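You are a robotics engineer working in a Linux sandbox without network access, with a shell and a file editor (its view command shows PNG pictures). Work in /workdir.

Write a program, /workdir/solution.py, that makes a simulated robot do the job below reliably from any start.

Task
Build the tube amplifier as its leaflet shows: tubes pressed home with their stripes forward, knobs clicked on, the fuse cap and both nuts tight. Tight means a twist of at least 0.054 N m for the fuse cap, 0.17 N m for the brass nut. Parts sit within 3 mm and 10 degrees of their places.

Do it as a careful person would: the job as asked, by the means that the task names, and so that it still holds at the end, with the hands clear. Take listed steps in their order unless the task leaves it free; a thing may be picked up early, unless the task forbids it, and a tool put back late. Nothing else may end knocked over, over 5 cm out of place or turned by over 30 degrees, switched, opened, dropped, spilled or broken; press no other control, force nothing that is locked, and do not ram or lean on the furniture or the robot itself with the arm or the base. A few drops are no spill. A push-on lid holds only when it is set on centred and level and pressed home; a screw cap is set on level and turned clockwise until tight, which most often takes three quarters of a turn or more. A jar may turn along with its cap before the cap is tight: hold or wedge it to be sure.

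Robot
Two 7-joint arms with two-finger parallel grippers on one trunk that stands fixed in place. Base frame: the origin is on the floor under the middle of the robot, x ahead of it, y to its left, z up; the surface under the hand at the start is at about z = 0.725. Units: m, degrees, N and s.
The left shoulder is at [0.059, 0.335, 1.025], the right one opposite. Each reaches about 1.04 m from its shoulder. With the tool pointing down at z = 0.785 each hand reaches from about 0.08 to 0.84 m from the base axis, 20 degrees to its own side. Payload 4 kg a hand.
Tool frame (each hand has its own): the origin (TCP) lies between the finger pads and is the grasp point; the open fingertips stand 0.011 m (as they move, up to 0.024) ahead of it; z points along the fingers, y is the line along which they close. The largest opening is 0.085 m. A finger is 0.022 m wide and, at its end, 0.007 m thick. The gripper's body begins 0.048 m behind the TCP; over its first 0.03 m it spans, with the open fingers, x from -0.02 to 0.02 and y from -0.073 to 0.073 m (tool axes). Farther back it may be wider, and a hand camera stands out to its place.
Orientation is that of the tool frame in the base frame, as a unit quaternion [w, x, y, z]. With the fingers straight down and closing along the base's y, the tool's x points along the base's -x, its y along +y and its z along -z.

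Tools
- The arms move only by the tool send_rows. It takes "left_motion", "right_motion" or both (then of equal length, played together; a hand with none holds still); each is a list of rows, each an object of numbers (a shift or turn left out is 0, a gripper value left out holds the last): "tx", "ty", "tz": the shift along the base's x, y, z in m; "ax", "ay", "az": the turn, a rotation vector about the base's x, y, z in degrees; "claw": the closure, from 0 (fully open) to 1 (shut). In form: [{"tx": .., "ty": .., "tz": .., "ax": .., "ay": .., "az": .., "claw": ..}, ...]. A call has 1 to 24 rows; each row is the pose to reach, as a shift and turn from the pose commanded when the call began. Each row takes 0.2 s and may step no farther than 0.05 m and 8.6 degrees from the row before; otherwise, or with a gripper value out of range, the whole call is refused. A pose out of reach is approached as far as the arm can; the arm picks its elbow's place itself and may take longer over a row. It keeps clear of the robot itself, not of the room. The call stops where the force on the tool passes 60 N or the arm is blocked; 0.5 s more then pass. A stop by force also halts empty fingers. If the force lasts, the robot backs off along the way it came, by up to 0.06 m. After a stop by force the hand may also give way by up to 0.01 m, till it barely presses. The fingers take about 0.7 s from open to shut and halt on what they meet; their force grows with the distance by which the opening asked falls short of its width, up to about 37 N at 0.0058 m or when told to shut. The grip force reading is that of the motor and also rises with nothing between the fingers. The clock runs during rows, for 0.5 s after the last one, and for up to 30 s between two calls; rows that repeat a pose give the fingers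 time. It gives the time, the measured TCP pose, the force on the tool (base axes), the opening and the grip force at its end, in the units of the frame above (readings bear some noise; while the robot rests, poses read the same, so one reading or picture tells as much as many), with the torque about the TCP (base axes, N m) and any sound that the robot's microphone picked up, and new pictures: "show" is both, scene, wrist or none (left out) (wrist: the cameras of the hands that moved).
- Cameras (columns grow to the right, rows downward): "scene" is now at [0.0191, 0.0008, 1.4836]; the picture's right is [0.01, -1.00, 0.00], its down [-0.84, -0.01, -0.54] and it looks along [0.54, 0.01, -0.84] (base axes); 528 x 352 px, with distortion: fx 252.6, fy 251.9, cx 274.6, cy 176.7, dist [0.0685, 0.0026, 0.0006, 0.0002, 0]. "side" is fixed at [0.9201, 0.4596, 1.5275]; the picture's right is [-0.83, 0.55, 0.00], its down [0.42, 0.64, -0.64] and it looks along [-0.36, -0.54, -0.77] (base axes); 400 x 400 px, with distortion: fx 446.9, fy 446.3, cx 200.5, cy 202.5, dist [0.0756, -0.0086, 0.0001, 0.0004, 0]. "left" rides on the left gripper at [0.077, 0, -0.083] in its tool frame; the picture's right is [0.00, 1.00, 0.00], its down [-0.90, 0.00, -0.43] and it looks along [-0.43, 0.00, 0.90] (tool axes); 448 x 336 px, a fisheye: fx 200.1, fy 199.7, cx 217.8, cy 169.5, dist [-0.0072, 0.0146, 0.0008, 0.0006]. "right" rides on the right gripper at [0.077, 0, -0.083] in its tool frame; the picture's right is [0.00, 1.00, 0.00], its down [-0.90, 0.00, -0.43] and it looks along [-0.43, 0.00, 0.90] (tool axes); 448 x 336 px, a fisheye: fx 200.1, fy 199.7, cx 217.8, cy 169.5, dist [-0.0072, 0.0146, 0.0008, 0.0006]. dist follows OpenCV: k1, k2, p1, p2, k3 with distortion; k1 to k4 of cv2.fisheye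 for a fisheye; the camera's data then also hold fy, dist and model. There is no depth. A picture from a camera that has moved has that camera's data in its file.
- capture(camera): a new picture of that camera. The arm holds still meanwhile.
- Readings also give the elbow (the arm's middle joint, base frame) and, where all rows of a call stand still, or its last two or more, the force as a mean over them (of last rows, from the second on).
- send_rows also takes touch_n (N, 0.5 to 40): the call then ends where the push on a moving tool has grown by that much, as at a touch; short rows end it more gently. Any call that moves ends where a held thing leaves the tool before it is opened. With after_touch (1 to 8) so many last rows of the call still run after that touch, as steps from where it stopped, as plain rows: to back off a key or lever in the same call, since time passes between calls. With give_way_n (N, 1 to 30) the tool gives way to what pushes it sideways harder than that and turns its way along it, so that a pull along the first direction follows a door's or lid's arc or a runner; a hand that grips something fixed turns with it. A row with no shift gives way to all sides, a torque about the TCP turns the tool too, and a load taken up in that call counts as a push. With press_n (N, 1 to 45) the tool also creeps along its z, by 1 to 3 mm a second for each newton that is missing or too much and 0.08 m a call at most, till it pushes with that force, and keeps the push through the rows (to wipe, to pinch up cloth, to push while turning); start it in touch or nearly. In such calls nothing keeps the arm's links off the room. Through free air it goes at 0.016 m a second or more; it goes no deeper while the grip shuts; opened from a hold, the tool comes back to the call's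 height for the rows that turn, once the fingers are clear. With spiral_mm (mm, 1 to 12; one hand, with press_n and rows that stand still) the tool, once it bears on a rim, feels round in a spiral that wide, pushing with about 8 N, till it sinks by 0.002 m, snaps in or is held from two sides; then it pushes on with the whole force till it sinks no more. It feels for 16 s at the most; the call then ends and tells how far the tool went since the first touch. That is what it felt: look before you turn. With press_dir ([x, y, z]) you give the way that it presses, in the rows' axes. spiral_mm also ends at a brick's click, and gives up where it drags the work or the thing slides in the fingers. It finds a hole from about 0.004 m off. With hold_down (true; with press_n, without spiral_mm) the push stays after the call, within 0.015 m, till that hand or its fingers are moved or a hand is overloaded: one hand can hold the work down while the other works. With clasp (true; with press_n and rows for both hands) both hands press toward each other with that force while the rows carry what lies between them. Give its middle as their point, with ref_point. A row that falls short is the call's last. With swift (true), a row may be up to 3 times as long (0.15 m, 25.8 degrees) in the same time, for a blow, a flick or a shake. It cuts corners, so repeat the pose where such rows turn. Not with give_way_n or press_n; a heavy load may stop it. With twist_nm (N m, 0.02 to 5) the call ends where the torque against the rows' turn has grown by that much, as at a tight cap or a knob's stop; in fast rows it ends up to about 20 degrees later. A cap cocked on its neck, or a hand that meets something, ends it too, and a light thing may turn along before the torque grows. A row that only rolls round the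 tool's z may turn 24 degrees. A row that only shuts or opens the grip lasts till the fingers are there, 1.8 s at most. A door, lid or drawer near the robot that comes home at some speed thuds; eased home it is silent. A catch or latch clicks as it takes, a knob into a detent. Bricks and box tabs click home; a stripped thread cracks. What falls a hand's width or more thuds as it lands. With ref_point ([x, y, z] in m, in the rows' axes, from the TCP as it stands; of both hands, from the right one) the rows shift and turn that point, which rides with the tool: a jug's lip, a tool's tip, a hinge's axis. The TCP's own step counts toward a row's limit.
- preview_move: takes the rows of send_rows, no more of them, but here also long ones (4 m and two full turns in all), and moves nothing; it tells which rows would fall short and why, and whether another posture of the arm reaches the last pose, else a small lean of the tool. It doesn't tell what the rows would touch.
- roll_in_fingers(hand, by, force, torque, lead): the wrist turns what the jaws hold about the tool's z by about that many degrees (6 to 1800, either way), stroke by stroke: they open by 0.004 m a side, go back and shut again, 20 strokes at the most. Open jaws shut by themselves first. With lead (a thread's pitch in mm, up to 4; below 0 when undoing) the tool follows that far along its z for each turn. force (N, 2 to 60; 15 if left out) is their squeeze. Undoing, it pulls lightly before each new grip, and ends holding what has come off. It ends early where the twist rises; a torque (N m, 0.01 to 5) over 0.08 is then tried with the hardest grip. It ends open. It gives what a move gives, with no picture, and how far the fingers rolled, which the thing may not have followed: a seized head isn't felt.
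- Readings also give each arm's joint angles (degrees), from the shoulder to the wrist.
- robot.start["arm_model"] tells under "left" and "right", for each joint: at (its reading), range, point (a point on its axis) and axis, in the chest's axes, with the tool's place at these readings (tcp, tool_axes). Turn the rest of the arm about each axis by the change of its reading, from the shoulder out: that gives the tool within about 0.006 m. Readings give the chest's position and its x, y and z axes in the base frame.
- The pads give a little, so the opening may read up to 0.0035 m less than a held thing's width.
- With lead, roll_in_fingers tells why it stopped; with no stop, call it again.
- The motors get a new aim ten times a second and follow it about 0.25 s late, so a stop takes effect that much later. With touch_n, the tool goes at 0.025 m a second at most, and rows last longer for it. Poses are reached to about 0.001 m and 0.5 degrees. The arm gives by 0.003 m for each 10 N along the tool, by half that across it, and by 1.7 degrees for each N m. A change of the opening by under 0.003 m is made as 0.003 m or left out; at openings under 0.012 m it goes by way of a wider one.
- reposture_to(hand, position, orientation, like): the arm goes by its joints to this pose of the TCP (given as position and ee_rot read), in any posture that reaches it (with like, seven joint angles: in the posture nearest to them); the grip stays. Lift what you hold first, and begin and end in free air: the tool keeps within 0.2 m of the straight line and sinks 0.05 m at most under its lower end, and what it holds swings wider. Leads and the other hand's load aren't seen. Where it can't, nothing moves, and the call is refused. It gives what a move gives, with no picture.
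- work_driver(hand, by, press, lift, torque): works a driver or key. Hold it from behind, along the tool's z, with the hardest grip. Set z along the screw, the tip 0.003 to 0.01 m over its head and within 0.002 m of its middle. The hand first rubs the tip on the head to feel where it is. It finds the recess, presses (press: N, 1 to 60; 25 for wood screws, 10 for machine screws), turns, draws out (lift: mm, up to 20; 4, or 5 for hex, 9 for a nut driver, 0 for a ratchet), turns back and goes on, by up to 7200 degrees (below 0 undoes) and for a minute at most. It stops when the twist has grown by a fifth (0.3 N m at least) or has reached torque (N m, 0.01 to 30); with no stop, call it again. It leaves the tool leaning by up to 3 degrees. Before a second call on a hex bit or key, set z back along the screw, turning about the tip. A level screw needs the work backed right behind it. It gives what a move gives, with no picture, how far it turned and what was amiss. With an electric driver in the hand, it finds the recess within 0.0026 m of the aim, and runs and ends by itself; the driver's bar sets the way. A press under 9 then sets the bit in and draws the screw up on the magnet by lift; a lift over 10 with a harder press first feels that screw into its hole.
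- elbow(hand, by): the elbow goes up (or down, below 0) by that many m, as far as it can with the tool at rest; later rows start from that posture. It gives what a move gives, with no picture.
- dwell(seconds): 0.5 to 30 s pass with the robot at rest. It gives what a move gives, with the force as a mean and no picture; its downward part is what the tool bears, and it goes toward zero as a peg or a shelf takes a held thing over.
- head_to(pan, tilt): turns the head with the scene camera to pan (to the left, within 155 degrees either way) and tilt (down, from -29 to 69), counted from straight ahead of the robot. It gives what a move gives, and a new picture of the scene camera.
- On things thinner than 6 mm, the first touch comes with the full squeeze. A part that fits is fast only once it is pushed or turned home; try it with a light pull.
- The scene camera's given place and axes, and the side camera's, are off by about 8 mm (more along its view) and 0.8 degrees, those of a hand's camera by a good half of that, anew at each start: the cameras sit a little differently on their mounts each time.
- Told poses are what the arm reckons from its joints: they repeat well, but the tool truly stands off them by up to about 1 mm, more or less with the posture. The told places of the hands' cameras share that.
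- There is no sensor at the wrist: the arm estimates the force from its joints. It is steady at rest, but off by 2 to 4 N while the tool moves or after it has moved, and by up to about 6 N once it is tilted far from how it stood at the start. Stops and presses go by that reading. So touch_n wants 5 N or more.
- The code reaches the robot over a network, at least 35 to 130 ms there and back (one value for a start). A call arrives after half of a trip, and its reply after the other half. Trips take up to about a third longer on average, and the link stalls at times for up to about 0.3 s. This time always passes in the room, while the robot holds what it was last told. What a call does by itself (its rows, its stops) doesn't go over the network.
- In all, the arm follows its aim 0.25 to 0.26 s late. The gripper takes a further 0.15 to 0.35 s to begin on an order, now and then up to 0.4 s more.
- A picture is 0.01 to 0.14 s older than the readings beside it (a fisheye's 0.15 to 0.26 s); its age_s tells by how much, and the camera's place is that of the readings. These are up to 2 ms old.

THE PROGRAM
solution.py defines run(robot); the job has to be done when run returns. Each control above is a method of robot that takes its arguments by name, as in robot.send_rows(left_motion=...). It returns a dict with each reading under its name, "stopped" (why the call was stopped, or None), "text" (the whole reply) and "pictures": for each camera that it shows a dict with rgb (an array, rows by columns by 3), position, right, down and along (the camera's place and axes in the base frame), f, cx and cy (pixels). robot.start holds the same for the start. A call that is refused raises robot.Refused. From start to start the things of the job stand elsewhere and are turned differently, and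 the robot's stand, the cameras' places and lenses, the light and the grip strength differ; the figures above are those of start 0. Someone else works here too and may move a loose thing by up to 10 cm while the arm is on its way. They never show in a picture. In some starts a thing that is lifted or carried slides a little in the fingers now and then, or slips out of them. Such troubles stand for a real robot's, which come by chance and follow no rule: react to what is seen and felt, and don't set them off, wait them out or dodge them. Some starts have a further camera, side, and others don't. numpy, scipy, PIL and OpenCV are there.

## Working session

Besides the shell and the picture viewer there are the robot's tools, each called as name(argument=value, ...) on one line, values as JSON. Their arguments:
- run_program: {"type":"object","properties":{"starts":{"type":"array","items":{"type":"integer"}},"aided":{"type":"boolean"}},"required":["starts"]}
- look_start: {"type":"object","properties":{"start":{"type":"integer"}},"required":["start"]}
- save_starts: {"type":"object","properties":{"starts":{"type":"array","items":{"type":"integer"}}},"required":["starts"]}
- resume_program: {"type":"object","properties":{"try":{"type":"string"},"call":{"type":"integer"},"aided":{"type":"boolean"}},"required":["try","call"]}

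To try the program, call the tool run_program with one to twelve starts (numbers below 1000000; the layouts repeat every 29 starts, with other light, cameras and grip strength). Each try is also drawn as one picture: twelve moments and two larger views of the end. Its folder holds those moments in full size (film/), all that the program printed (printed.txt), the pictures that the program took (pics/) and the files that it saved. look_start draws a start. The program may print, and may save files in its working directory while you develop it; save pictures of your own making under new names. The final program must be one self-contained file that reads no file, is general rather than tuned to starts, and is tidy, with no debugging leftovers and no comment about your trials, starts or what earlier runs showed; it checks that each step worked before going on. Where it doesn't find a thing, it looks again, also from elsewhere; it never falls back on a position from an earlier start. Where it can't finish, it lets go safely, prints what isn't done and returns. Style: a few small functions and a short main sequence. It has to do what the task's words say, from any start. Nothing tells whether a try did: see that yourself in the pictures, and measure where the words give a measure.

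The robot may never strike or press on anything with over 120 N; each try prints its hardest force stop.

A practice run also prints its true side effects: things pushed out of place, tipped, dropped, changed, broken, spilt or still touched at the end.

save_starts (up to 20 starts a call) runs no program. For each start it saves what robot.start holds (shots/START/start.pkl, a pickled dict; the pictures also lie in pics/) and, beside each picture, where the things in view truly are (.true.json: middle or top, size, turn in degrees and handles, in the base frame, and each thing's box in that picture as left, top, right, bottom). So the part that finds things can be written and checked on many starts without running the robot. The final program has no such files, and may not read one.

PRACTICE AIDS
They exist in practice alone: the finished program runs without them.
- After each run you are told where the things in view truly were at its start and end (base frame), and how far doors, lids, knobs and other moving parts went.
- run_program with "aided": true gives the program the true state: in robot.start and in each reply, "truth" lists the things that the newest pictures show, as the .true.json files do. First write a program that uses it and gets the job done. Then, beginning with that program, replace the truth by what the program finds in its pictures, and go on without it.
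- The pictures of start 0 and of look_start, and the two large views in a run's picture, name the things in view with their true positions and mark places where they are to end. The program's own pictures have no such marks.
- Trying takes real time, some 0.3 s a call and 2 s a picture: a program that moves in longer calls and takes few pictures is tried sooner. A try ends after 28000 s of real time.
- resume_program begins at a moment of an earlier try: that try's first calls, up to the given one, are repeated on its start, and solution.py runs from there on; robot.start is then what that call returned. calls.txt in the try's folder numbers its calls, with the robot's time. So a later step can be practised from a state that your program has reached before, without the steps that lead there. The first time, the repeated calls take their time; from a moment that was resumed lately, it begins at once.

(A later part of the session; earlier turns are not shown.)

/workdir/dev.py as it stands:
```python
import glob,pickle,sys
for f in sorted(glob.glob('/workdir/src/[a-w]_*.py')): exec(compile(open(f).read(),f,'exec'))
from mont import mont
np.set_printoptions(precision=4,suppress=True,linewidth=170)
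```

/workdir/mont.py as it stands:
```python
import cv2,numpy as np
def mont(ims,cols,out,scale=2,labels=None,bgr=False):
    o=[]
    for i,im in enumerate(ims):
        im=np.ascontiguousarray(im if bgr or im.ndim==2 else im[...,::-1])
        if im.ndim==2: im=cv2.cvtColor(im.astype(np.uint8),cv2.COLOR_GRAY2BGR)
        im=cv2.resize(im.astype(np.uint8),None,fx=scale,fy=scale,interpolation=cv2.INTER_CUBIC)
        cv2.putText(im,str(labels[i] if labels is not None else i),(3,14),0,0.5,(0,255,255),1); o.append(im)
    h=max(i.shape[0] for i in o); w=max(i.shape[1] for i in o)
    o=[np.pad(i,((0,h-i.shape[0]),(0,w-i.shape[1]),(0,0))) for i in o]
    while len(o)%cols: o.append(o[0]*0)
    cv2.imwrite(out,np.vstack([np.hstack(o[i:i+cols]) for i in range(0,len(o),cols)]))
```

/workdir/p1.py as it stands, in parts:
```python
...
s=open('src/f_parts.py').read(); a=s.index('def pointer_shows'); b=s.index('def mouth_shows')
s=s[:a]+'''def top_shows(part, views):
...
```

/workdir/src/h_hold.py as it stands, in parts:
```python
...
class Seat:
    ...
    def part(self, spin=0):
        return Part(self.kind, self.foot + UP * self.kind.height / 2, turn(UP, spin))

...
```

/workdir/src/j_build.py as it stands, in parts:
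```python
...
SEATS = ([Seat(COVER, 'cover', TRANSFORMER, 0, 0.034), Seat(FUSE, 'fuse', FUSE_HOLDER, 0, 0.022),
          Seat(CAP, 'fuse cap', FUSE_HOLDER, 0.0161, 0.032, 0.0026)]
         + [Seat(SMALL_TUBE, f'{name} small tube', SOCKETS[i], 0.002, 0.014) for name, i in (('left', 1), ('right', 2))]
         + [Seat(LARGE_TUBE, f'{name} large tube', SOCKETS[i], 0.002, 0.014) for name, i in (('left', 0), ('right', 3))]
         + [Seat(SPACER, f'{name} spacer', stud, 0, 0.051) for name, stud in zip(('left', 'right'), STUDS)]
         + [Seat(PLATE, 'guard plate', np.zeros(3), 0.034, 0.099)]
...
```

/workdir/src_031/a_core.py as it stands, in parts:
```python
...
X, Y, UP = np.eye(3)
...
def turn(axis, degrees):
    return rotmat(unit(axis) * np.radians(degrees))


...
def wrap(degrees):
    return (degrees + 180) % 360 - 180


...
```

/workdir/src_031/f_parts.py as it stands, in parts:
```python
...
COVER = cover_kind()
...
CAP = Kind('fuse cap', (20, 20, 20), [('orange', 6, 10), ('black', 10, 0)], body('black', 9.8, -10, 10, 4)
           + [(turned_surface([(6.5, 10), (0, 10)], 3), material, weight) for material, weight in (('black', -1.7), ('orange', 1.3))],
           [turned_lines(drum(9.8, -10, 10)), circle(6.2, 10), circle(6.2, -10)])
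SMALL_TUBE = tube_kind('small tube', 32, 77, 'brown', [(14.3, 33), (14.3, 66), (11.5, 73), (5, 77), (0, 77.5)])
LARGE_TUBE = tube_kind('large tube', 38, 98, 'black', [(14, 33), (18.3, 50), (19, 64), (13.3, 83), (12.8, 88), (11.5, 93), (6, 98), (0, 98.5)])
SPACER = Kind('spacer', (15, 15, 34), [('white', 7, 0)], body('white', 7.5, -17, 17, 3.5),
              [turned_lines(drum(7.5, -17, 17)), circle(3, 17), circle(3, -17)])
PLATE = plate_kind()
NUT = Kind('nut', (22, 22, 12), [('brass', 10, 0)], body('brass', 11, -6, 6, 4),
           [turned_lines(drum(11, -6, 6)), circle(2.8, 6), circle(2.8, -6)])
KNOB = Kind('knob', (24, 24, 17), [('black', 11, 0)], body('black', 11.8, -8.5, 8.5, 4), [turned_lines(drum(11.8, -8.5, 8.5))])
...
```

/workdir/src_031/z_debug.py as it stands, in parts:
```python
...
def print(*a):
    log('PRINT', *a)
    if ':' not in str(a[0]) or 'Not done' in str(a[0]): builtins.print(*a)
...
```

run_program(starts=[300,301,302,303,304,305,306,307,308,309,310,311])

```text
start 300: the program ran to its end; ended at 2199 s after 1137 calls; force stops 0; side effects: none; picture: runs/032_start300/film.png
truly, at the start (base frame, m): amplifier chassis middle [0.563, 0.052, 0.778], turned -90.0 degrees; transformer cover middle [0.482, 0.282, 0.755], turned -180.0 degrees; guard plate middle [0.703, 0.052, 0.749], turned -90.0 degrees; spacer middle [0.594, -0.174, 0.752], turned 22.0 degrees; spacer middle [0.704, -0.161, 0.752], turned 166.0 degrees; large tube middle [0.555, 0.26, 0.754], turned 134.0 degrees; large tube middle [0.713, 0.231, 0.787], turned -90.0 degrees; small tube middle [0.626, 0.354, 0.74], turned 92.0 degrees; small tube middle [0.628, 0.231, 0.776], turned -90.0 degrees; brass nut middle [0.463, -0.223, 0.737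], turned 44.0 degrees; brass nut middle [0.755, -0.142, 0.737], turned -154.0 degrees; amplifier knob middle [0.55, -0.112, 0.743], turned -94.0 degrees; amplifier knob middle [0.532, -0.194, 0.743], turned 156.0 degrees; amplifier knob middle [0.455, -0.089, 0.738], turned -66.0 degrees; fuse cap middle [0.743, -0.244, 0.735], turned -12.0 degrees; folded orange t-shirt middle [0.593, -0.391, 0.756], turned -89.0 degrees
truly, at the end (base frame, m): amplifier chassis middle [0.563, 0.053, 0.778], turned -90.0 degrees; transformer cover middle [0.613, 0.083, 0.791], turned 90.0 degrees; guard plate middle [0.558, 0.053, 0.807], turned -90.0 degrees; spacer middle [0.559, -0.064, 0.788], turned -45.0 degrees; spacer middle [0.558, 0.17, 0.788], turned 179.0 degrees; large tube middle [0.558, -0.011, 0.821], turned -90.0 degrees; large tube middle [0.558, 0.117, 0.821], turned -90.0 degrees; small tube middle [0.558, 0.031, 0.811], turned -92.0 degrees; small tube middle [0.558, 0.075, 0.811], turned -90.0 degrees; brass nut middle [0.558, 0.17, 0.816], turned 26.0 degrees; brass nut middle [0.559, -0.064, 0.816], turned 50.0 degrees; amplifier knob middle [0.511, 0.053, 0.782], turned -12.0 degrees; amplifier knob middle [0.511, -0.007, 0.782], turned 30.0 degrees; amplifier knob middle [0.511, 0.113, 0.782], turned -168.0 degrees; fuse cap middle [0.613, -0.022, 0.797], turned 54.0 degrees; folded orange t-shirt middle [0.593, -0.391, 0.756], turned -89.0 degrees
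The amplifier is built.

start 301: the program ran to its end; ended at 1858 s after 996 calls; force stops 0; side effects: none; picture: runs/032_start301/film.png
truly, at the start (base frame, m): amplifier chassis middle [0.519, -0.011, 0.778], turned 94.0 degrees; transformer cover middle [0.492, 0.21, 0.755], turned 114.0 degrees; guard plate middle [0.7, -0.012, 0.749], turned -90.0 degrees; spacer middle [0.558, -0.257, 0.752], turned -150.0 degrees; spacer middle [0.744, -0.187, 0.752], turned 20.0 degrees; large tube middle [0.575, 0.223, 0.754], turned 7.0 degrees; large tube middle [0.709, 0.167, 0.787], turned -90.0 degrees; small tube middle [0.633, 0.067, 0.75], turned -13.0 degrees; small tube middle [0.624, 0.166, 0.776], turned -90.0 degrees; brass nut middle [0.56, -0.333, 0.731], turned -23.0 degrees; brass nut middle [0.65, -0.282, 0.741], turned 161.0 degrees; amplifier knob middle [0.528, -0.188, 0.743], turned -108.0 degrees; amplifier knob middle [0.635, -0.214, 0.743], turned -179.0 degrees; amplifier knob middle [0.597, -0.202, 0.743], turned -88.0 degrees; fuse cap middle [0.63, -0.054, 0.745], turned -121.0 degrees; green work mat middle [0.605, -0.013, 0.738], turned -90.0 degrees
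truly, at the end (base frame, m): amplifier chassis middle [0.521, -0.011, 0.778], turned 94.0 degrees; transformer cover middle [0.474, -0.044, 0.791], turned 94.0 degrees; guard plate middle [0.526, -0.01, 0.807], turned 94.0 degrees; spacer middle [0.533, -0.127, 0.788], turned 33.0 degrees; spacer middle [0.518, 0.106, 0.788], turned 31.0 degrees; large tube middle [0.522, 0.053, 0.821], turned 93.0 degrees; large tube middle [0.529, -0.074, 0.821], turned 96.0 degrees; small tube middle [0.524, 0.012, 0.811], turned 94.0 degrees; small tube middle [0.527, -0.032, 0.811], turned 96.0 degrees; brass nut middle [0.518, 0.106, 0.816], turned 173.0 degrees; brass nut middle [0.533, -0.127, 0.816], turned -166.0 degrees; amplifier knob middle [0.576, -0.067, 0.782], turned -53.0 degrees; amplifier knob middle [0.569, 0.052, 0.782], turned -115.0 degrees; amplifier knob middle [0.572, -0.007, 0.782], turned 144.0 degrees; fuse cap middle [0.466, 0.061, 0.797], turned 155.0 degrees; orange t-shirt middle [0.629, 0.383, 0.752], its own corners (two of the hem, then the upper outer ends) [[0.613, 0.314, 0.726], [0.518, 0.449, 0.732], [0.655, 0.46, 0.727], [0.642, 0.381, 0.726]], the middle of its top edge [0.656, 0.445, 0.731], 20% lying open
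The amplifier is built.

start 302: the program ran to its end; ended at 2297 s after 1175 calls; force stops 0; side effects: none; picture: runs/032_start302/film.png
truly, at the start (base frame, m): amplifier chassis middle [0.526, -0.008, 0.775], turned 35.0 degrees; transformer cover middle [0.558, 0.22, 0.755], turned -98.0 degrees; guard plate middle [0.756, 0.01, 0.749], turned -89.0 degrees; spacer middle [0.729, -0.287, 0.732], turned -178.0 degrees; spacer middle [0.747, -0.141, 0.752], turned 62.0 degrees; large tube middle [0.836, 0.251, 0.744], turned -33.0 degrees; large tube middle [0.763, 0.19, 0.787], turned -89.0 degrees; small tube middle [0.649, 0.314, 0.741], turned 97.0 degrees; small tube middle [0.711, 0.341, 0.74], turned -10.0 degrees; brass nut middle [0.604, -0.192, 0.741], turned 169.0 degrees; brass nut middle [0.771, -0.186, 0.741], turned 168.0 degrees; amplifier knob middle [0.67, -0.28, 0.733], turned 136.0 degrees; amplifier knob middle [0.538, -0.181, 0.743], turned 72.0 degrees; amplifier knob middle [0.713, -0.182, 0.743], turned 13.0 degrees; fuse cap middle [0.597, -0.228, 0.745], turned -92.0 degrees; green work mat middle [0.661, 0.009, 0.738], turned -89.0 degrees
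truly, at the end (base frame, m): amplifier chassis middle [0.525, -0.009, 0.775], turned 35.0 degrees; transformer cover middle [0.472, 0.016, 0.785], turned 35.0 degrees; guard plate middle [0.526, -0.013, 0.805], turned 35.0 degrees; spacer middle [0.624, 0.054, 0.79], turned 106.0 degrees; spacer middle [0.432, -0.081, 0.78], turned -144.0 degrees; large tube middle [0.474, -0.05, 0.816], turned 34.0 degrees; large tube middle [0.578, 0.024, 0.821], turned 34.0 degrees; small tube middle [0.508, -0.026, 0.807], turned 35.0 degrees; small tube middle [0.544, -0.001, 0.809], turned 35.0 degrees; brass nut middle [0.431, -0.08, 0.808], turned 105.0 degrees; brass nut middle [0.622, 0.054, 0.818], turned -151.0 degrees; amplifier knob middle [0.506, -0.086, 0.778], turned 144.0 degrees; amplifier knob middle [0.604, -0.017, 0.783], turned -116.0 degrees; amplifier knob middle [0.555, -0.052, 0.78], turned 178.0 degrees; fuse cap middle [0.557, 0.075, 0.796], turned -104.0 degrees; folded orange t-shirt middle [0.643, -0.441, 0.756], turned -89.0 degrees
left large tube: the left large tube has shifted in the fingers
The amplifier is built.

start 303: the program ran to its end; ended at 2002 s after 1070 calls; force stops 0; side effects: none; picture: runs/032_start303/film.png
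truly, at the start (base frame, m): amplifier chassis middle [0.563, 0.002, 0.778], turned -90.0 degrees; transformer cover middle [0.488, 0.244, 0.755], turned -118.0 degrees; fuse middle [0.713, -0.238, 0.751], turned -90.0 degrees; guard plate middle [0.703, 0.002, 0.749], turned -90.0 degrees; spacer middle [0.516, -0.231, 0.752], turned -157.0 degrees; spacer middle [0.456, -0.255, 0.742], turned -174.0 degrees; large tube middle [0.713, 0.245, 0.787], turned -90.0 degrees; large tube middle [0.713, 0.181, 0.787], turned -90.0 degrees; small tube middle [0.622, 0.183, 0.776], turned 13.0 degrees; small tube middle [0.528, 0.335, 0.741], turned -62.0 degrees; brass nut middle [0.564, -0.172, 0.741], turned -22.0 degrees; brass nut middle [0.603, -0.282, 0.731], turned -103.0 degrees; amplifier knob middle [0.518, -0.166, 0.743], turned -33.0 degrees; amplifier knob middle [0.456, -0.195, 0.738], turned 19.0 degrees; amplifier knob middle [0.515, -0.279, 0.738], turned -65.0 degrees; fuse cap middle [0.665, -0.252, 0.745], turned -52.0 degrees
truly, at the end (base frame, m): amplifier chassis middle [0.563, 0.002, 0.778], turned -90.0 degrees; transformer cover middle [0.613, 0.032, 0.791], turned -90.0 degrees; fuse middle [0.613, -0.073, 0.787], turned 15.0 degrees; guard plate middle [0.558, 0.002, 0.807], turned -90.0 degrees; spacer middle [0.558, 0.119, 0.788], turned 2.0 degrees; spacer middle [0.557, -0.115, 0.788], turned 119.0 degrees; large tube middle [0.558, -0.062, 0.821], turned -91.0 degrees; large tube middle [0.558, 0.066, 0.821], turned -88.0 degrees; small tube middle [0.558, 0.024, 0.811], turned -89.0 degrees; small tube middle [0.558, -0.02, 0.811], turned -92.0 degrees; brass nut middle [0.558, 0.119, 0.816], turned 124.0 degrees; brass nut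 middle [0.558, -0.115, 0.816], turned 25.0 degrees; amplifier knob middle [0.511, 0.002, 0.782], turned 51.0 degrees; amplifier knob middle [0.511, 0.062, 0.782], turned 133.0 degrees; amplifier knob middle [0.511, -0.058, 0.782], turned -124.0 degrees; fuse cap middle [0.613, -0.073, 0.797], turned 80.0 degrees
The amplifier is built.

start 304: the program ran to its end; ended at 2225 s after 1132 calls; force stops 0; side effects: none; picture: runs/032_start304/film.png
truly, at the start (base frame, m): amplifier chassis middle [0.51, 0.027, 0.775], turned 2.0 degrees; transformer cover middle [0.5, 0.19, 0.752], turned -119.0 degrees; fuse middle [0.759, -0.222, 0.751], turned -90.0 degrees; guard plate middle [0.749, 0.018, 0.749], turned -90.0 degrees; spacer middle [0.776, -0.197, 0.752], turned -78.0 degrees; spacer middle [0.719, -0.132, 0.752], turned -91.0 degrees; large tube middle [0.759, 0.261, 0.787], turned -90.0 degrees; large tube middle [0.624, 0.264, 0.754], turned 2.0 degrees; small tube middle [0.566, 0.267, 0.75], turned -19.0 degrees; small tube middle [0.569, 0.182, 0.751], turned -20.0 degrees; brass nut middle [0.691, 0.014, 0.741], turned -153.0 degrees; brass nut middle [0.798, -0.278, 0.731], turned 42.0 degrees; amplifier knob middle [0.529, -0.232, 0.743], turned -98.0 degrees; amplifier knob middle [0.583, -0.089, 0.743], turned 40.0 degrees; amplifier knob middle [0.602, -0.244, 0.743], turned 117.0 degrees; fuse cap middle [0.635, -0.088, 0.745], turned -70.0 degrees
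truly, at the end (base frame, m): amplifier chassis middle [0.509, 0.027, 0.775], turned 1.0 degrees; transformer cover middle [0.477, 0.075, 0.786], turned -179.0 degrees; fuse middle [0.583, 0.077, 0.788], turned 15.0 degrees; guard plate middle [0.507, 0.022, 0.804], turned 1.0 degrees; spacer middle [0.625, 0.022, 0.791], turned 77.0 degrees; spacer middle [0.392, 0.021, 0.778], turned 180.0 degrees; large tube middle [0.571, 0.022, 0.821], turned 2.0 degrees; large tube middle [0.443, 0.021, 0.814], turned -1.0 degrees; small tube middle [0.529, 0.022, 0.808], turned 0.0 degrees; small tube middle [0.486, 0.021, 0.806], turned -1.0 degrees; brass nut middle [0.39, 0.021, 0.806], turned 38.0 degrees; brass nut middle [0.624, 0.023, 0.819], turned -175.0 degrees; amplifier knob middle [0.51, -0.025, 0.778], turned -134.0 degrees; amplifier knob middle [0.45, -0.026, 0.775], turned -13.0 degrees; amplifier knob middle [0.569, -0.025, 0.782], turned 86.0 degrees; fuse cap middle [0.583, 0.077, 0.798], turned 77.0 degrees
right small tube: the right small tube has shifted in the fingers
guard plate: the chassis was not found again
The amplifier is built.

start 305: the program ran to its end; ended at 2230 s after 1135 calls; force stops 0; side effects: none; picture: runs/032_start305/film.png
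truly, at the start (base frame, m): amplifier chassis middle [0.563, -0.048, 0.778], turned -90.0 degrees; transformer cover middle [0.52, 0.232, 0.753], turned -18.0 degrees; fuse middle [0.713, -0.288, 0.751], turned -90.0 degrees; guard plate middle [0.703, -0.048, 0.749], turned -90.0 degrees; spacer middle [0.676, -0.342, 0.732], turned -179.0 degrees; spacer middle [0.567, -0.29, 0.752], turned 117.0 degrees; large tube middle [0.713, 0.195, 0.787], turned -90.0 degrees; large tube middle [0.713, 0.131, 0.787], turned -90.0 degrees; small tube middle [0.667, 0.287, 0.74], turned 163.0 degrees; small tube middle [0.559, 0.158, 0.75], turned -34.0 degrees; brass nut middle [0.455, -0.001, 0.735], turned -83.0 degrees; brass nut middle [0.459, -0.314, 0.736], turned 85.0 degrees; amplifier knob middle [0.505, -0.243, 0.743], turned -91.0 degrees; amplifier knob middle [0.498, -0.288, 0.743], turned -90.0 degrees; amplifier knob middle [0.674, -0.264, 0.743], turned 165.0 degrees; fuse cap middle [0.743, -0.204, 0.745], turned -57.0 degrees
truly, at the end (base frame, m): amplifier chassis middle [0.563, -0.048, 0.778], turned -90.0 degrees; transformer cover middle [0.612, -0.017, 0.791], turned -90.0 degrees; fuse middle [0.613, -0.122, 0.787], turned -45.0 degrees; guard plate middle [0.558, -0.047, 0.807], turned -90.0 degrees; spacer middle [0.558, -0.164, 0.788], turned 89.0 degrees; spacer middle [0.558, 0.069, 0.788], turned -76.0 degrees; large tube middle [0.558, -0.112, 0.821], turned -90.0 degrees; large tube middle [0.558, 0.016, 0.821], turned -90.0 degrees; small tube middle [0.558, -0.07, 0.811], turned -92.0 degrees; small tube middle [0.558, -0.026, 0.811], turned -90.0 degrees; brass nut middle [0.558, 0.069, 0.816], turned 127.0 degrees; brass nut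 middle [0.558, -0.165, 0.816], turned 139.0 degrees; amplifier knob middle [0.511, 0.012, 0.782], turned 173.0 degrees; amplifier knob middle [0.511, -0.108, 0.782], turned -66.0 degrees; amplifier knob middle [0.511, -0.048, 0.782], turned -164.0 degrees; fuse cap middle [0.613, -0.123, 0.797], turned 96.0 degrees
left small tube: the left small tube has shifted in the fingers
right spacer: the spacer is no longer where it was
The amplifier is built.

start 306: the program ran to its end; ended at 2215 s after 1139 calls; force stops 0; side effects: none; picture: runs/032_start306/film.png
truly, at the start (base frame, m): amplifier chassis middle [0.613, 0.002, 0.778], turned -90.0 degrees; transformer cover middle [0.479, 0.189, 0.746], turned -91.0 degrees; guard plate middle [0.753, 0.002, 0.749], turned -90.0 degrees; spacer middle [0.697, -0.169, 0.752], turned 138.0 degrees; spacer middle [0.681, -0.222, 0.752], turned 20.0 degrees; large tube middle [0.737, 0.332, 0.743], turned 83.0 degrees; large tube middle [0.651, 0.308, 0.743], turned 45.0 degrees; small tube middle [0.498, 0.262, 0.745], turned -143.0 degrees; small tube middle [0.566, 0.258, 0.75], turned 110.0 degrees; brass nut middle [0.723, -0.225, 0.741], turned -84.0 degrees; brass nut middle [0.636, -0.2, 0.741], turned 22.0 degrees; amplifier knob middle [0.548, -0.283, 0.733], turned 138.0 degrees; amplifier knob middle [0.54, -0.195, 0.743], turned -165.0 degrees; amplifier knob middle [0.583, -0.174, 0.743], turned 165.0 degrees; fuse cap middle [0.742, -0.164, 0.745], turned 145.0 degrees; green work mat middle [0.658, 0.002, 0.738], turned -90.0 degrees
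truly, at the end (base frame, m): amplifier chassis middle [0.614, 0.003, 0.778], turned -90.0 degrees; transformer cover middle [0.665, 0.033, 0.791], turned 90.0 degrees; guard plate middle [0.609, 0.003, 0.807], turned -90.0 degrees; spacer middle [0.609, -0.114, 0.788], turned -120.0 degrees; spacer middle [0.609, 0.12, 0.788], turned -22.0 degrees; large tube middle [0.609, -0.061, 0.821], turned -91.0 degrees; large tube middle [0.609, 0.067, 0.821], turned -90.0 degrees; small tube middle [0.609, -0.019, 0.811], turned -90.0 degrees; small tube middle [0.609, 0.025, 0.811], turned -88.0 degrees; brass nut middle [0.609, 0.12, 0.816], turned 24.0 degrees; brass nut middle [0.609, -0.114, 0.816], turned -20.0 degrees; amplifier knob middle [0.562, 0.003, 0.782], turned 43.0 degrees; amplifier knob middle [0.562, -0.057, 0.782], turned 55.0 degrees; amplifier knob middle [0.562, 0.063, 0.782], turned 49.0 degrees; fuse cap middle [0.664, -0.072, 0.797], turned 149.0 degrees; folded orange t-shirt middle [0.643, -0.441, 0.756], turned -89.0 degrees
right small tube: the right small tube has shifted in the fingers
The amplifier is built.

start 307: the program ran to its end; ended at 2295 s after 1191 calls; force stops 0; side effects: none; picture: runs/032_start307/film.png
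truly, at the start (base frame, m): amplifier chassis middle [0.454, -0.13, 0.774], turned -175.0 degrees; transformer cover middle [0.444, 0.052, 0.751], turned -78.0 degrees; guard plate middle [0.703, -0.098, 0.749], turned -90.0 degrees; spacer middle [0.534, -0.337, 0.752], turned -69.0 degrees; spacer middle [0.517, -0.287, 0.752], turned 72.0 degrees; large tube middle [0.727, 0.216, 0.744], turned 1.0 degrees; large tube middle [0.713, 0.081, 0.787], turned -90.0 degrees; small tube middle [0.622, 0.194, 0.74], turned 80.0 degrees; small tube middle [0.628, 0.081, 0.776], turned -90.0 degrees; brass nut middle [0.657, -0.278, 0.741], turned 89.0 degrees; brass nut middle [0.758, -0.357, 0.736], turned 92.0 degrees; amplifier knob middle [0.701, -0.255, 0.743], turned -103.0 degrees; amplifier knob middle [0.486, -0.342, 0.743], turned 35.0 degrees; amplifier knob middle [0.539, -0.378, 0.739], turned -160.0 degrees; fuse cap middle [0.621, -0.32, 0.745], turned -64.0 degrees; orange t-shirt middle [0.629, 0.333, 0.752], its own corners (two of the hem, then the upper outer ends) [[0.613, 0.264, 0.726], [0.518, 0.399, 0.732], [0.655, 0.41, 0.727], [0.642, 0.331, 0.726]], the middle of its top edge [0.656, 0.395, 0.731], 20% lying open
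truly, at the end (base frame, m): amplifier chassis middle [0.452, -0.13, 0.774], turned -175.0 degrees; transformer cover middle [0.485, -0.177, 0.789], turned 5.0 degrees; guard plate middle [0.45, -0.125, 0.803], turned -175.0 degrees; spacer middle [0.334, -0.136, 0.778], turned 38.0 degrees; spacer middle [0.567, -0.115, 0.79], turned -69.0 degrees; large tube middle [0.513, -0.119, 0.82], turned -173.0 degrees; large tube middle [0.386, -0.131, 0.814], turned -174.0 degrees; small tube middle [0.472, -0.123, 0.808], turned -175.0 degrees; small tube middle [0.428, -0.127, 0.806], turned -174.0 degrees; brass nut middle [0.566, -0.115, 0.818], turned 165.0 degrees; brass nut middle [0.333, -0.136, 0.806], turned -145.0 degrees; amplifier knob middle [0.388, -0.084, 0.775], turned 68.0 degrees; amplifier knob middle [0.507, -0.073, 0.781], turned -156.0 degrees; amplifier knob middle [0.447, -0.079, 0.778], turned 165.0 degrees; fuse cap middle [0.381, -0.187, 0.79], turned 32.0 degrees; orange t-shirt middle [0.63, 0.333, 0.751], its own corners (two of the hem, then the upper outer ends) [[0.613, 0.264, 0.726], [0.518, 0.399, 0.732], [0.655, 0.41, 0.727], [0.642, 0.331, 0.726]], the middle of its top edge [0.657, 0.396, 0.731], 21% lying open
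The amplifier is built.

start 308: the program ran to its end; ended at 1984 s after 1027 calls; force stops 0; side effects: none; picture: runs/032_start308/film.png
truly, at the start (base frame, m): amplifier chassis middle [0.613, -0.148, 0.778], turned -90.0 degrees; transformer cover middle [0.525, 0.076, 0.755], turned -79.0 degrees; guard plate middle [0.753, -0.148, 0.749], turned -90.0 degrees; spacer middle [0.585, -0.383, 0.752], turned 3.0 degrees; spacer middle [0.807, -0.274, 0.742], turned 126.0 degrees; large tube middle [0.763, 0.095, 0.787], turned -90.0 degrees; large tube middle [0.763, 0.031, 0.787], turned -90.0 degrees; small tube middle [0.667, 0.139, 0.74], turned 87.0 degrees; small tube middle [0.605, 0.022, 0.75], turned 88.0 degrees; brass nut middle [0.652, -0.427, 0.736], turned 63.0 degrees; brass nut middle [0.731, -0.368, 0.741], turned -5.0 degrees; amplifier knob middle [0.562, -0.344, 0.743], turned -169.0 degrees; amplifier knob middle [0.501, -0.407, 0.733], turned -113.0 degrees; amplifier knob middle [0.795, -0.337, 0.743], turned -116.0 degrees; fuse cap middle [0.676, -0.317, 0.745], turned 19.0 degrees; folded orange t-shirt middle [0.643, -0.591, 0.756], turned -89.0 degrees
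truly, at the end (base frame, m): amplifier chassis middle [0.614, -0.147, 0.778], turned -90.0 degrees; transformer cover middle [0.665, -0.118, 0.791], turned 90.0 degrees; guard plate middle [0.609, -0.147, 0.807], turned -90.0 degrees; spacer middle [0.61, -0.031, 0.788], turned -1.0 degrees; spacer middle [0.609, -0.265, 0.788], turned 179.0 degrees; large tube middle [0.609, -0.211, 0.821], turned -90.0 degrees; large tube middle [0.609, -0.083, 0.821], turned -91.0 degrees; small tube middle [0.609, -0.169, 0.811], turned -90.0 degrees; small tube middle [0.609, -0.125, 0.811], turned -90.0 degrees; brass nut middle [0.609, -0.264, 0.816], turned 26.0 degrees; brass nut middle [0.609, -0.03, 0.816], turned 173.0 degrees; amplifier knob middle [0.562, -0.087, 0.782], turned 71.0 degrees; amplifier knob middle [0.562, -0.207, 0.782], turned -121.0 degrees; amplifier knob middle [0.562, -0.147, 0.782], turned -88.0 degrees; fuse cap middle [0.664, -0.222, 0.797], turned 164.0 degrees; orange t-shirt middle [0.68, 0.283, 0.751], its own corners (two of the hem, then the upper outer ends) [[0.663, 0.214, 0.726], [0.568, 0.349, 0.732], [0.705, 0.36, 0.727], [0.692, 0.281, 0.726]], the middle of its top edge [0.707, 0.346, 0.731], 20% lying open
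The amplifier is built.

start 309: the program ran to its end; ended at 2098 s after 1076 calls; force stops 0; side effects: none; picture: runs/032_start309/film.png
truly, at the start (base frame, m): amplifier chassis middle [0.504, -0.098, 0.775], turned -29.0 degrees; transformer cover middle [0.522, 0.173, 0.755], turned 8.0 degrees; fuse middle [0.753, -0.314, 0.751], turned -89.0 degrees; guard plate middle [0.738, -0.075, 0.749], turned -89.0 degrees; spacer middle [0.765, -0.343, 0.752], turned -160.0 degrees; spacer middle [0.811, -0.261, 0.732], turned 91.0 degrees; large tube middle [0.816, 0.184, 0.744], turned 87.0 degrees; large tube middle [0.744, 0.105, 0.787], turned -89.0 degrees; small tube middle [0.582, 0.2, 0.747], turned -176.0 degrees; small tube middle [0.597, 0.108, 0.75], turned 162.0 degrees; brass nut middle [0.739, -0.283, 0.741], turned -40.0 degrees; brass nut middle [0.635, -0.295, 0.741], turned 111.0 degrees; amplifier knob middle [0.534, -0.287, 0.743], turned 149.0 degrees; amplifier knob middle [0.625, -0.364, 0.733], turned 51.0 degrees; amplifier knob middle [0.714, -0.235, 0.743], turned -171.0 degrees; fuse cap middle [0.574, -0.338, 0.745], turned 50.0 degrees
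truly, at the end (base frame, m): amplifier chassis middle [0.501, -0.1, 0.775], turned -29.0 degrees; transformer cover middle [0.497, -0.041, 0.788], turned -29.0 degrees; fuse middle [0.59, -0.092, 0.789], turned -99.0 degrees; guard plate middle [0.497, -0.105, 0.804], turned -29.0 degrees; spacer middle [0.395, -0.048, 0.779], turned 44.0 degrees; spacer middle [0.601, -0.16, 0.79], turned 69.0 degrees; large tube middle [0.44, -0.074, 0.815], turned -24.0 degrees; large tube middle [0.552, -0.135, 0.821], turned -30.0 degrees; small tube middle [0.516, -0.115, 0.808], turned -28.0 degrees; small tube middle [0.477, -0.094, 0.806], turned -28.0 degrees; brass nut middle [0.394, -0.048, 0.807], turned -137.0 degrees; brass nut middle [0.599, -0.16, 0.818], turned 133.0 degrees; amplifier knob middle [0.528, -0.174, 0.78], turned 100.0 degrees; amplifier knob middle [0.423, -0.117, 0.774], turned 15.0 degrees; amplifier knob middle [0.476, -0.146, 0.777], turned 136.0 degrees; fuse cap middle [0.59, -0.092, 0.799], turned -6.0 degrees
guard plate: the guard plate slipped out of the fingers
guard plate: the grip on the guard plate failed
The amplifier is built.

start 310: the program ran to its end; ended at 2262 s after 1170 calls; force stops 0; side effects: none; picture: runs/032_start310/film.png
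truly, at the start (base frame, m): amplifier chassis middle [0.505, -0.008, 0.774], turned -25.0 degrees; transformer cover middle [0.54, 0.199, 0.755], turned -86.0 degrees; guard plate middle [0.753, 0.002, 0.749], turned -90.0 degrees; spacer middle [0.675, -0.238, 0.752], turned -140.0 degrees; spacer middle [0.75, -0.158, 0.752], turned -145.0 degrees; large tube middle [0.847, 0.253, 0.743], turned -43.0 degrees; large tube middle [0.629, 0.207, 0.753], turned -145.0 degrees; small tube middle [0.719, 0.324, 0.74], turned 79.0 degrees; small tube middle [0.62, 0.304, 0.74], turned 84.0 degrees; brass nut middle [0.759, -0.203, 0.741], turned -145.0 degrees; brass nut middle [0.615, -0.236, 0.741], turned -53.0 degrees; amplifier knob middle [0.503, -0.236, 0.733], turned 2.0 degrees; amplifier knob middle [0.693, -0.091, 0.743], turned -54.0 degrees; amplifier knob middle [0.545, -0.282, 0.737], turned 130.0 degrees; fuse cap middle [0.722, -0.282, 0.735], turned -169.0 degrees; green work mat middle [0.658, 0.002, 0.738], turned -90.0 degrees
truly, at the end (base frame, m): amplifier chassis middle [0.505, -0.009, 0.774], turned -26.0 degrees; transformer cover middle [0.499, 0.048, 0.787], turned 154.0 degrees; guard plate middle [0.502, -0.013, 0.804], turned 154.0 degrees; spacer middle [0.607, -0.064, 0.79], turned 75.0 degrees; spacer middle [0.397, 0.037, 0.779], turned 57.0 degrees; large tube middle [0.443, 0.014, 0.814], turned -25.0 degrees; large tube middle [0.558, -0.041, 0.82], turned -27.0 degrees; small tube middle [0.521, -0.023, 0.808], turned -27.0 degrees; small tube middle [0.481, -0.004, 0.806], turned -27.0 degrees; brass nut middle [0.395, 0.037, 0.807], turned 91.0 degrees; brass nut middle [0.606, -0.064, 0.817], turned -9.0 degrees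; amplifier knob middle [0.482, -0.056, 0.777], turned 73.0 degrees; amplifier knob middle [0.428, -0.03, 0.774], turned 3.0 degrees; amplifier knob middle [0.536, -0.082, 0.78], turned 93.0 degrees; fuse cap middle [0.593, 0.004, 0.798], turned 63.0 degrees; folded orange t-shirt middle [0.643, -0.441, 0.756], turned -89.0 degrees
The amplifier is built.

start 311: the program ran to its end; ended at 2608 s after 1299 calls; force stops 0; side effects: none; picture: runs/032_start311/film.png
truly, at the start (base frame, m): amplifier chassis middle [0.542, 0.007, 0.776], turned 13.0 degrees; transformer cover middle [0.535, 0.29, 0.75], turned 9.0 degrees; guard plate middle [0.753, 0.002, 0.749], turned -90.0 degrees; spacer middle [0.699, -0.287, 0.732], turned -5.0 degrees; spacer middle [0.627, -0.292, 0.732], turned 3.0 degrees; large tube middle [0.763, 0.245, 0.787], turned -90.0 degrees; large tube middle [0.815, 0.17, 0.744], turned -4.0 degrees; small tube middle [0.693, 0.294, 0.74], turned 74.0 degrees; small tube middle [0.678, 0.181, 0.776], turned -90.0 degrees; brass nut middle [0.672, -0.21, 0.741], turned 132.0 degrees; brass nut middle [0.622, -0.126, 0.741], turned -147.0 degrees; amplifier knob middle [0.599, -0.196, 0.743], turned 147.0 degrees; amplifier knob middle [0.696, -0.122, 0.743], turned -91.0 degrees; amplifier knob middle [0.57, -0.135, 0.743], turned 42.0 degrees; fuse cap middle [0.774, -0.28, 0.735], turned 1.0 degrees; green work mat middle [0.658, 0.002, 0.738], turned -90.0 degrees
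truly, at the end (base frame, m): amplifier chassis middle [0.542, 0.007, 0.776], turned 13.0 degrees; transformer cover middle [0.501, 0.049, 0.788], turned 13.0 degrees; guard plate middle [0.543, 0.002, 0.805], turned 13.0 degrees; spacer middle [0.429, -0.023, 0.783], turned -146.0 degrees; spacer middle [0.657, 0.029, 0.789], turned -127.0 degrees; large tube middle [0.48, -0.012, 0.817], turned 11.0 degrees; large tube middle [0.605, 0.017, 0.82], turned 12.0 degrees; small tube middle [0.564, 0.007, 0.809], turned 12.0 degrees; small tube middle [0.521, -0.002, 0.808], turned 18.0 degrees; brass nut middle [0.429, -0.024, 0.81], turned -139.0 degrees; brass nut middle [0.657, 0.028, 0.817], turned 175.0 degrees; amplifier knob middle [0.612, -0.03, 0.781], turned -67.0 degrees; amplifier knob middle [0.554, -0.043, 0.78], turned 18.0 degrees; amplifier knob middle [0.495, -0.057, 0.778], turned 138.0 degrees; fuse cap middle [0.604, 0.073, 0.796], turned -70.0 degrees; folded orange t-shirt middle [0.643, -0.441, 0.756], turned -89.0 degrees
left large tube: the left large tube has shifted in the fingers
right large tube: no way to grip the large tube
right spacer: the spacer slipped out of the fingers
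The amplifier is built.
```

```bash
cd /workdir; ls runs/032_start304 runs/032_start304/film | head -40; head -c 600 runs/032_start304/printed.txt; tail -3 runs/032_start304/calls.txt; cat raw.py | head -50
```

```text
runs/032_start304:
calls.txt
film
film.png
pics
printed.txt
solution.py

runs/032_start304/film:
00_0s.png
01_44s.png
02_101s.png
03_210s.png
04_342s.png
05_525s.png
06_785s.png
07_973s.png
08_1210s.png
09_1533s.png
10_1886s.png
11_2225s.png
right small tube: the right small tube has shifted in the fingers
guard plate: the chassis was not found again
The amplifier is built.
1130 2220.4 s send_rows
1131 2222.0 s send_rows
1132 2225.3 s send_rows
from ev import *
class Raw:
    """a final-build try: pictures only"""
    def __init__(s,run,start):
        s.dir='/workdir/runs/%03d_start%d'%(run,start)
        fs=sorted(glob.glob(s.dir+'/pics/*.json'),key=lambda f:int(f.split('/')[-1].split('_')[0]))
        s.files={int(f.split('/')[-1].split('_')[0]):f for f in fs if not f.split('/')[-1].startswith('000')}
        s.time={int(l.split()[0]):float(l.split()[1]) for l in open(s.dir+'/calls.txt')}
        r=Stub(); r.start=pickle.load(open('/workdir/shots/0/start.pkl','rb')); s.cell=Cell(r,SEATS)
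    def cam(s,n): return s.files[n].split('_')[-1][:-5]
    def pic(s,n):
        b=s.files[n][:-5]; p=json.load(open(b+'.json')); p['rgb']=np.array(Image.open(b+'.png').convert('RGB')); p.setdefault('model',None); return p
    def arm(s,n): return s.cell.arms[s.cam(n)=='right']
    def tool(s,n):
        p=s.pic(n); z0=unit(p['along']); y=unit(p['right']); R=frame(z0,cross(y,z0))@turn(Y,25.5); return np.array(p['position'])-R@CAMERA_AT,R
    def view(s,n,study=True,opening=0.085):
        a=s.arm(n); v=View(s.pic(n),a.mount); v.id=(n,s.cam(n)); v.balls=placed(hand_balls(opening),*s.tool(n))
        return studied(v,a.whites,v.balls) if study else v
    def calibrate(s):
        c=s.cell; ns=list(s.files); view=View(s.pic(ns[0]),np.zeros(6)); middle=np.array([0.58,0,0])
        c.chassis=search_chassis(view,middle,0.24,range(0,360,4),0.004); studied(view,[deck_colour([view],c.chassis)]*2,np.zeros((0,4))); c.mat=find_mat([view],middle,0.22,range(-20,21,2),0.005)
        V=[s.view(n,False) for n in ns[1:11]]; mounts=[a.mount for a in c.arms]; ok=place_chassis(c,V,mounts)
        for a in c.arms: a.whites=find_whites([v for v in V if v.id[1]==a.name],c.chassis,c.mat)
        V=[s.view(n) for n in ns[1:21]]; s.views=V
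        c.mat=find_mat(V,c.mat[0],0.035,angle_about(UP,X,c.mat[1][:,0])+np.arange(-3,3.1,0.5),0.0015)
        grid=plane_grid(c.mat[0]+[-0.25,0,TABLE_Z],np.eye(3),0.08,0.28,0.02); c.table=grid,ndimage.minimum_filter(mosaic(V,grid,'floor'),3)
        c.leaflet=find_leaflet(V,c.mat); return c
    def listing(s,a,b):
        for n in s.files:
            if a<=n<=b:
                p=s.pic(n); o,d=np.array(p['position']),np.array(p['along']); t=(0.738-o[2])/d[2]; print(n,s.cam(n)[0],mm(o+t*d)[:2],round(t,2),end=' | ')
        print()
```

View /workdir/runs/032_start311/film.png

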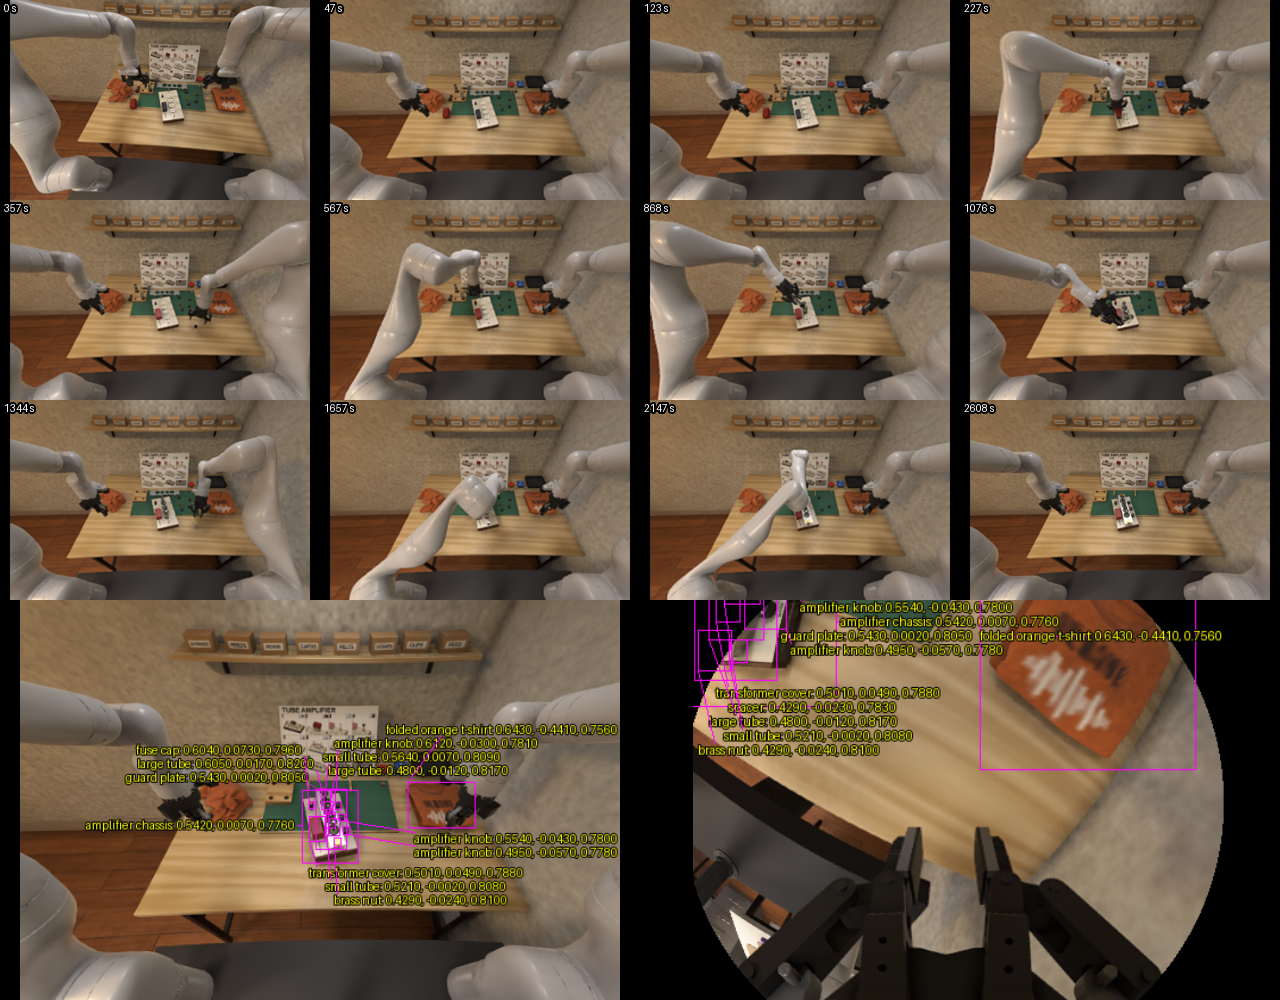

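```bash
cd /workdir && cat > t61.py <<'E'
exec(open('dev.py').read())
D={
300:'563 53 778 -90|c 613 83 791 90|p 558 53 807 -90|s 559 -64 788|s 558 170 788|L 558 -11 821 -90|L 558 117 821 -90|S 558 31 811 -92|S 558 75 811 -90|n 558 170 816|n 559 -64 816|k 511 53 782|k 511 -7 782|k 511 113 782|f 613 -22 797',
301:'521 -11 778 94|c 474 -44 791 94|p 526 -10 807 94|s 533 -127 788|s 518 106 788|L 522 53 821 93|L 529 -74 821 96|S 524 12 811 94|S 527 -32 811 96|n 518 106 816|n 533 -127 816|k 576 -67 782|k 569 52 782|k 572 -7 782|f 466 61 797',
302:'525 -9 775 35|c 472 16 785 35|p 526 -13 805 35|s 624 54 790|s 432 -81 780|L 474 -50 816 34|L 578 24 821 34|S 508 -26 807 35|S 544 -1 809 35|n 431 -80 808|n 622 54 818|k 506 -86 778|k 604 -17 783|k 555 -52 780|f 557 75 796',
303:'563 2 778 -90|c 613 32 791 -90|p 558 2 807 -90|s 558 119 788|s 557 -115 788|L 558 -62 821 -91|L 558 66 821 -88|S 558 24 811 -89|S 558 -20 811 -92|n 558 119 816|n 558 -115 816|k 511 2 782|k 511 62 782|k 511 -58 782|f 613 -73 797',
304:'509 27 775 1|c 477 75 786 -179|p 507 22 804 1|s 625 22 791|s 392 21 778|L 571 22 821 2|L 443 21 814 -1|S 529 22 808 0|S 486 21 806 -1|n 390 21 806|n 624 23 819|k 510 -25 778|k 450 -26 775|k 569 -25 782|f 583 77 798',
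305:'563 -48 778 -90|c 612 -17 791 -90|p 558 -47 807 -90|s 558 -164 788|s 558 69 788|L 558 -112 821 -90|L 558 16 821 -90|S 558 -70 811 -92|S 558 -26 811 -90|n 558 69 816|n 558 -165 816|k 511 12 782|k 511 -108 782|k 511 -48 782|f 613 -123 797',
306:'614 3 778 -90|c 665 33 791 90|p 609 3 807 -90|s 609 -114 788|s 609 120 788|L 609 -61 821 -91|L 609 67 821 -90|S 609 -19 811 -90|S 609 25 811 -88|n 609 120 816|n 609 -114 816|k 562 3 782|k 562 -57 782|k 562 63 782|f 664 -72 797',
307:'452 -130 774 -175|c 485 -177 789 5|p 450 -125 803 -175|s 334 -136 778|s 567 -115 790|L 513 -119 820 -173|L 386 -131 814 -174|S 472 -123 808 -175|S 428 -127 806 -174|n 566 -115 818|n 333 -136 806|k 388 -84 775|k 507 -73 781|k 447 -79 778|f 381 -187 790',
308:'614 -147 778 -90|c 665 -118 791 90|p 609 -147 807 -90|s 610 -31 788|s 609 -265 788|L 609 -211 821 -90|L 609 -83 821 -91|S 609 -169 811 -90|S 609 -125 811 -90|n 609 -264 816|n 609 -30 816|k 562 -87 782|k 562 -207 782|k 562 -147 782|f 664 -222 797',
309:'501 -100 775 -29|c 497 -41 788 -29|p 497 -105 804 -29|s 395 -48 779|s 601 -160 790|L 440 -74 815 -24|L 552 -135 821 -30|S 516 -115 808 -28|S 477 -94 806 -28|n 394 -48 807|n 599 -160 818|k 528 -174 780|k 423 -117 774|k 476 -146 777|f 590 -92 799',
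310:'505 -9 774 -26|c 499 48 787 154|p 502 -13 804 154|s 607 -64 790|s 397 37 779|L 443 14 814 -25|L 558 -41 820 -27|S 521 -23 808 -27|S 481 -4 806 -27|n 395 37 807|n 606 -64 817|k 482 -56 777|k 428 -30 774|k 536 -82 780|f 593 4 798',
311:'542 7 776 13|c 501 49 788 13|p 543 2 805 13|s 429 -23 783|s 657 29 789|L 480 -12 817 11|L 605 17 820 12|S 564 7 809 12|S 521 -2 808 18|n 429 -24 810|n 657 28 817|k 612 -30 781|k 554 -43 780|k 495 -57 778|f 604 73 796'}
K=dict(c=COVER,p=PLATE,s=SPACER,L=LARGE_TUBE,S=SMALL_TUBE,n=NUT,k=KNOB,f=CAP)
for st,t in D.items():
    rows=t.split('|'); ch=np.array(rows[0].split(),float); R=turn(UP,ch[3]); o=ch[:3]/1000-R@[0,0.005,0.0073]
    A,B,names,yaws=[np.array([0,0.005,0.0073])],[ch[:3]/1000],['chassis'],[]
    for r in rows[1:]:
        k,*v=r.split(); v=np.array(v,float); s=min((s for s in SEATS if s.kind is K[k]),key=lambda s:np.linalg.norm(o+R@s.part().at-v[:3]/1000))
        A.append(s.part().at); B.append(v[:3]/1000); names.append(s.name)
        if k in 'LS': yaws.append(int(wrap(v[3]-ch[3])))
    A,B=np.array(A),np.array(B); Rr=Rotation.align_vectors(B-B.mean(0),A-A.mean(0))[0]; e=np.linalg.norm(Rr.apply(A-A.mean(0))+B.mean(0)-B,axis=1)
    print(st,'seats',len(set(names))-1,'worst %.1f mm (%s)'%(e.max()*1000,names[e.argmax()]),'tube yaws',yaws)
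E
python t61.py
```

```text
300 seats 14 worst 0.8 mm (right nut) tube yaws [0, 0, -2, 0]
301 seats 14 worst 1.4 mm (cover) tube yaws [-1, 2, 0, 2]
302 seats 14 worst 1.4 mm (cover) tube yaws [-1, -1, 0, 0]
303 seats 14 worst 1.0 mm (right spacer) tube yaws [-1, 2, 1, -2]
304 seats 14 worst 1.8 mm (cover) tube yaws [1, -2, -1, -2]
305 seats 14 worst 1.2 mm (cover) tube yaws [0, 0, -2, 0]
306 seats 14 worst 0.9 mm (cover) tube yaws [-1, 0, 0, 2]
307 seats 14 worst 0.9 mm (left large tube) tube yaws [2, 1, 0, 1]
308 seats 14 worst 1.0 mm (left spacer) tube yaws [0, -1, 0, 0]
309 seats 14 worst 0.9 mm (cover) tube yaws [5, -1, 1, 1]
310 seats 14 worst 1.3 mm (guard plate) tube yaws [1, -1, -1, -1]
311 seats 14 worst 1.0 mm (right large tube) tube yaws [-2, -1, -1, 5]
```

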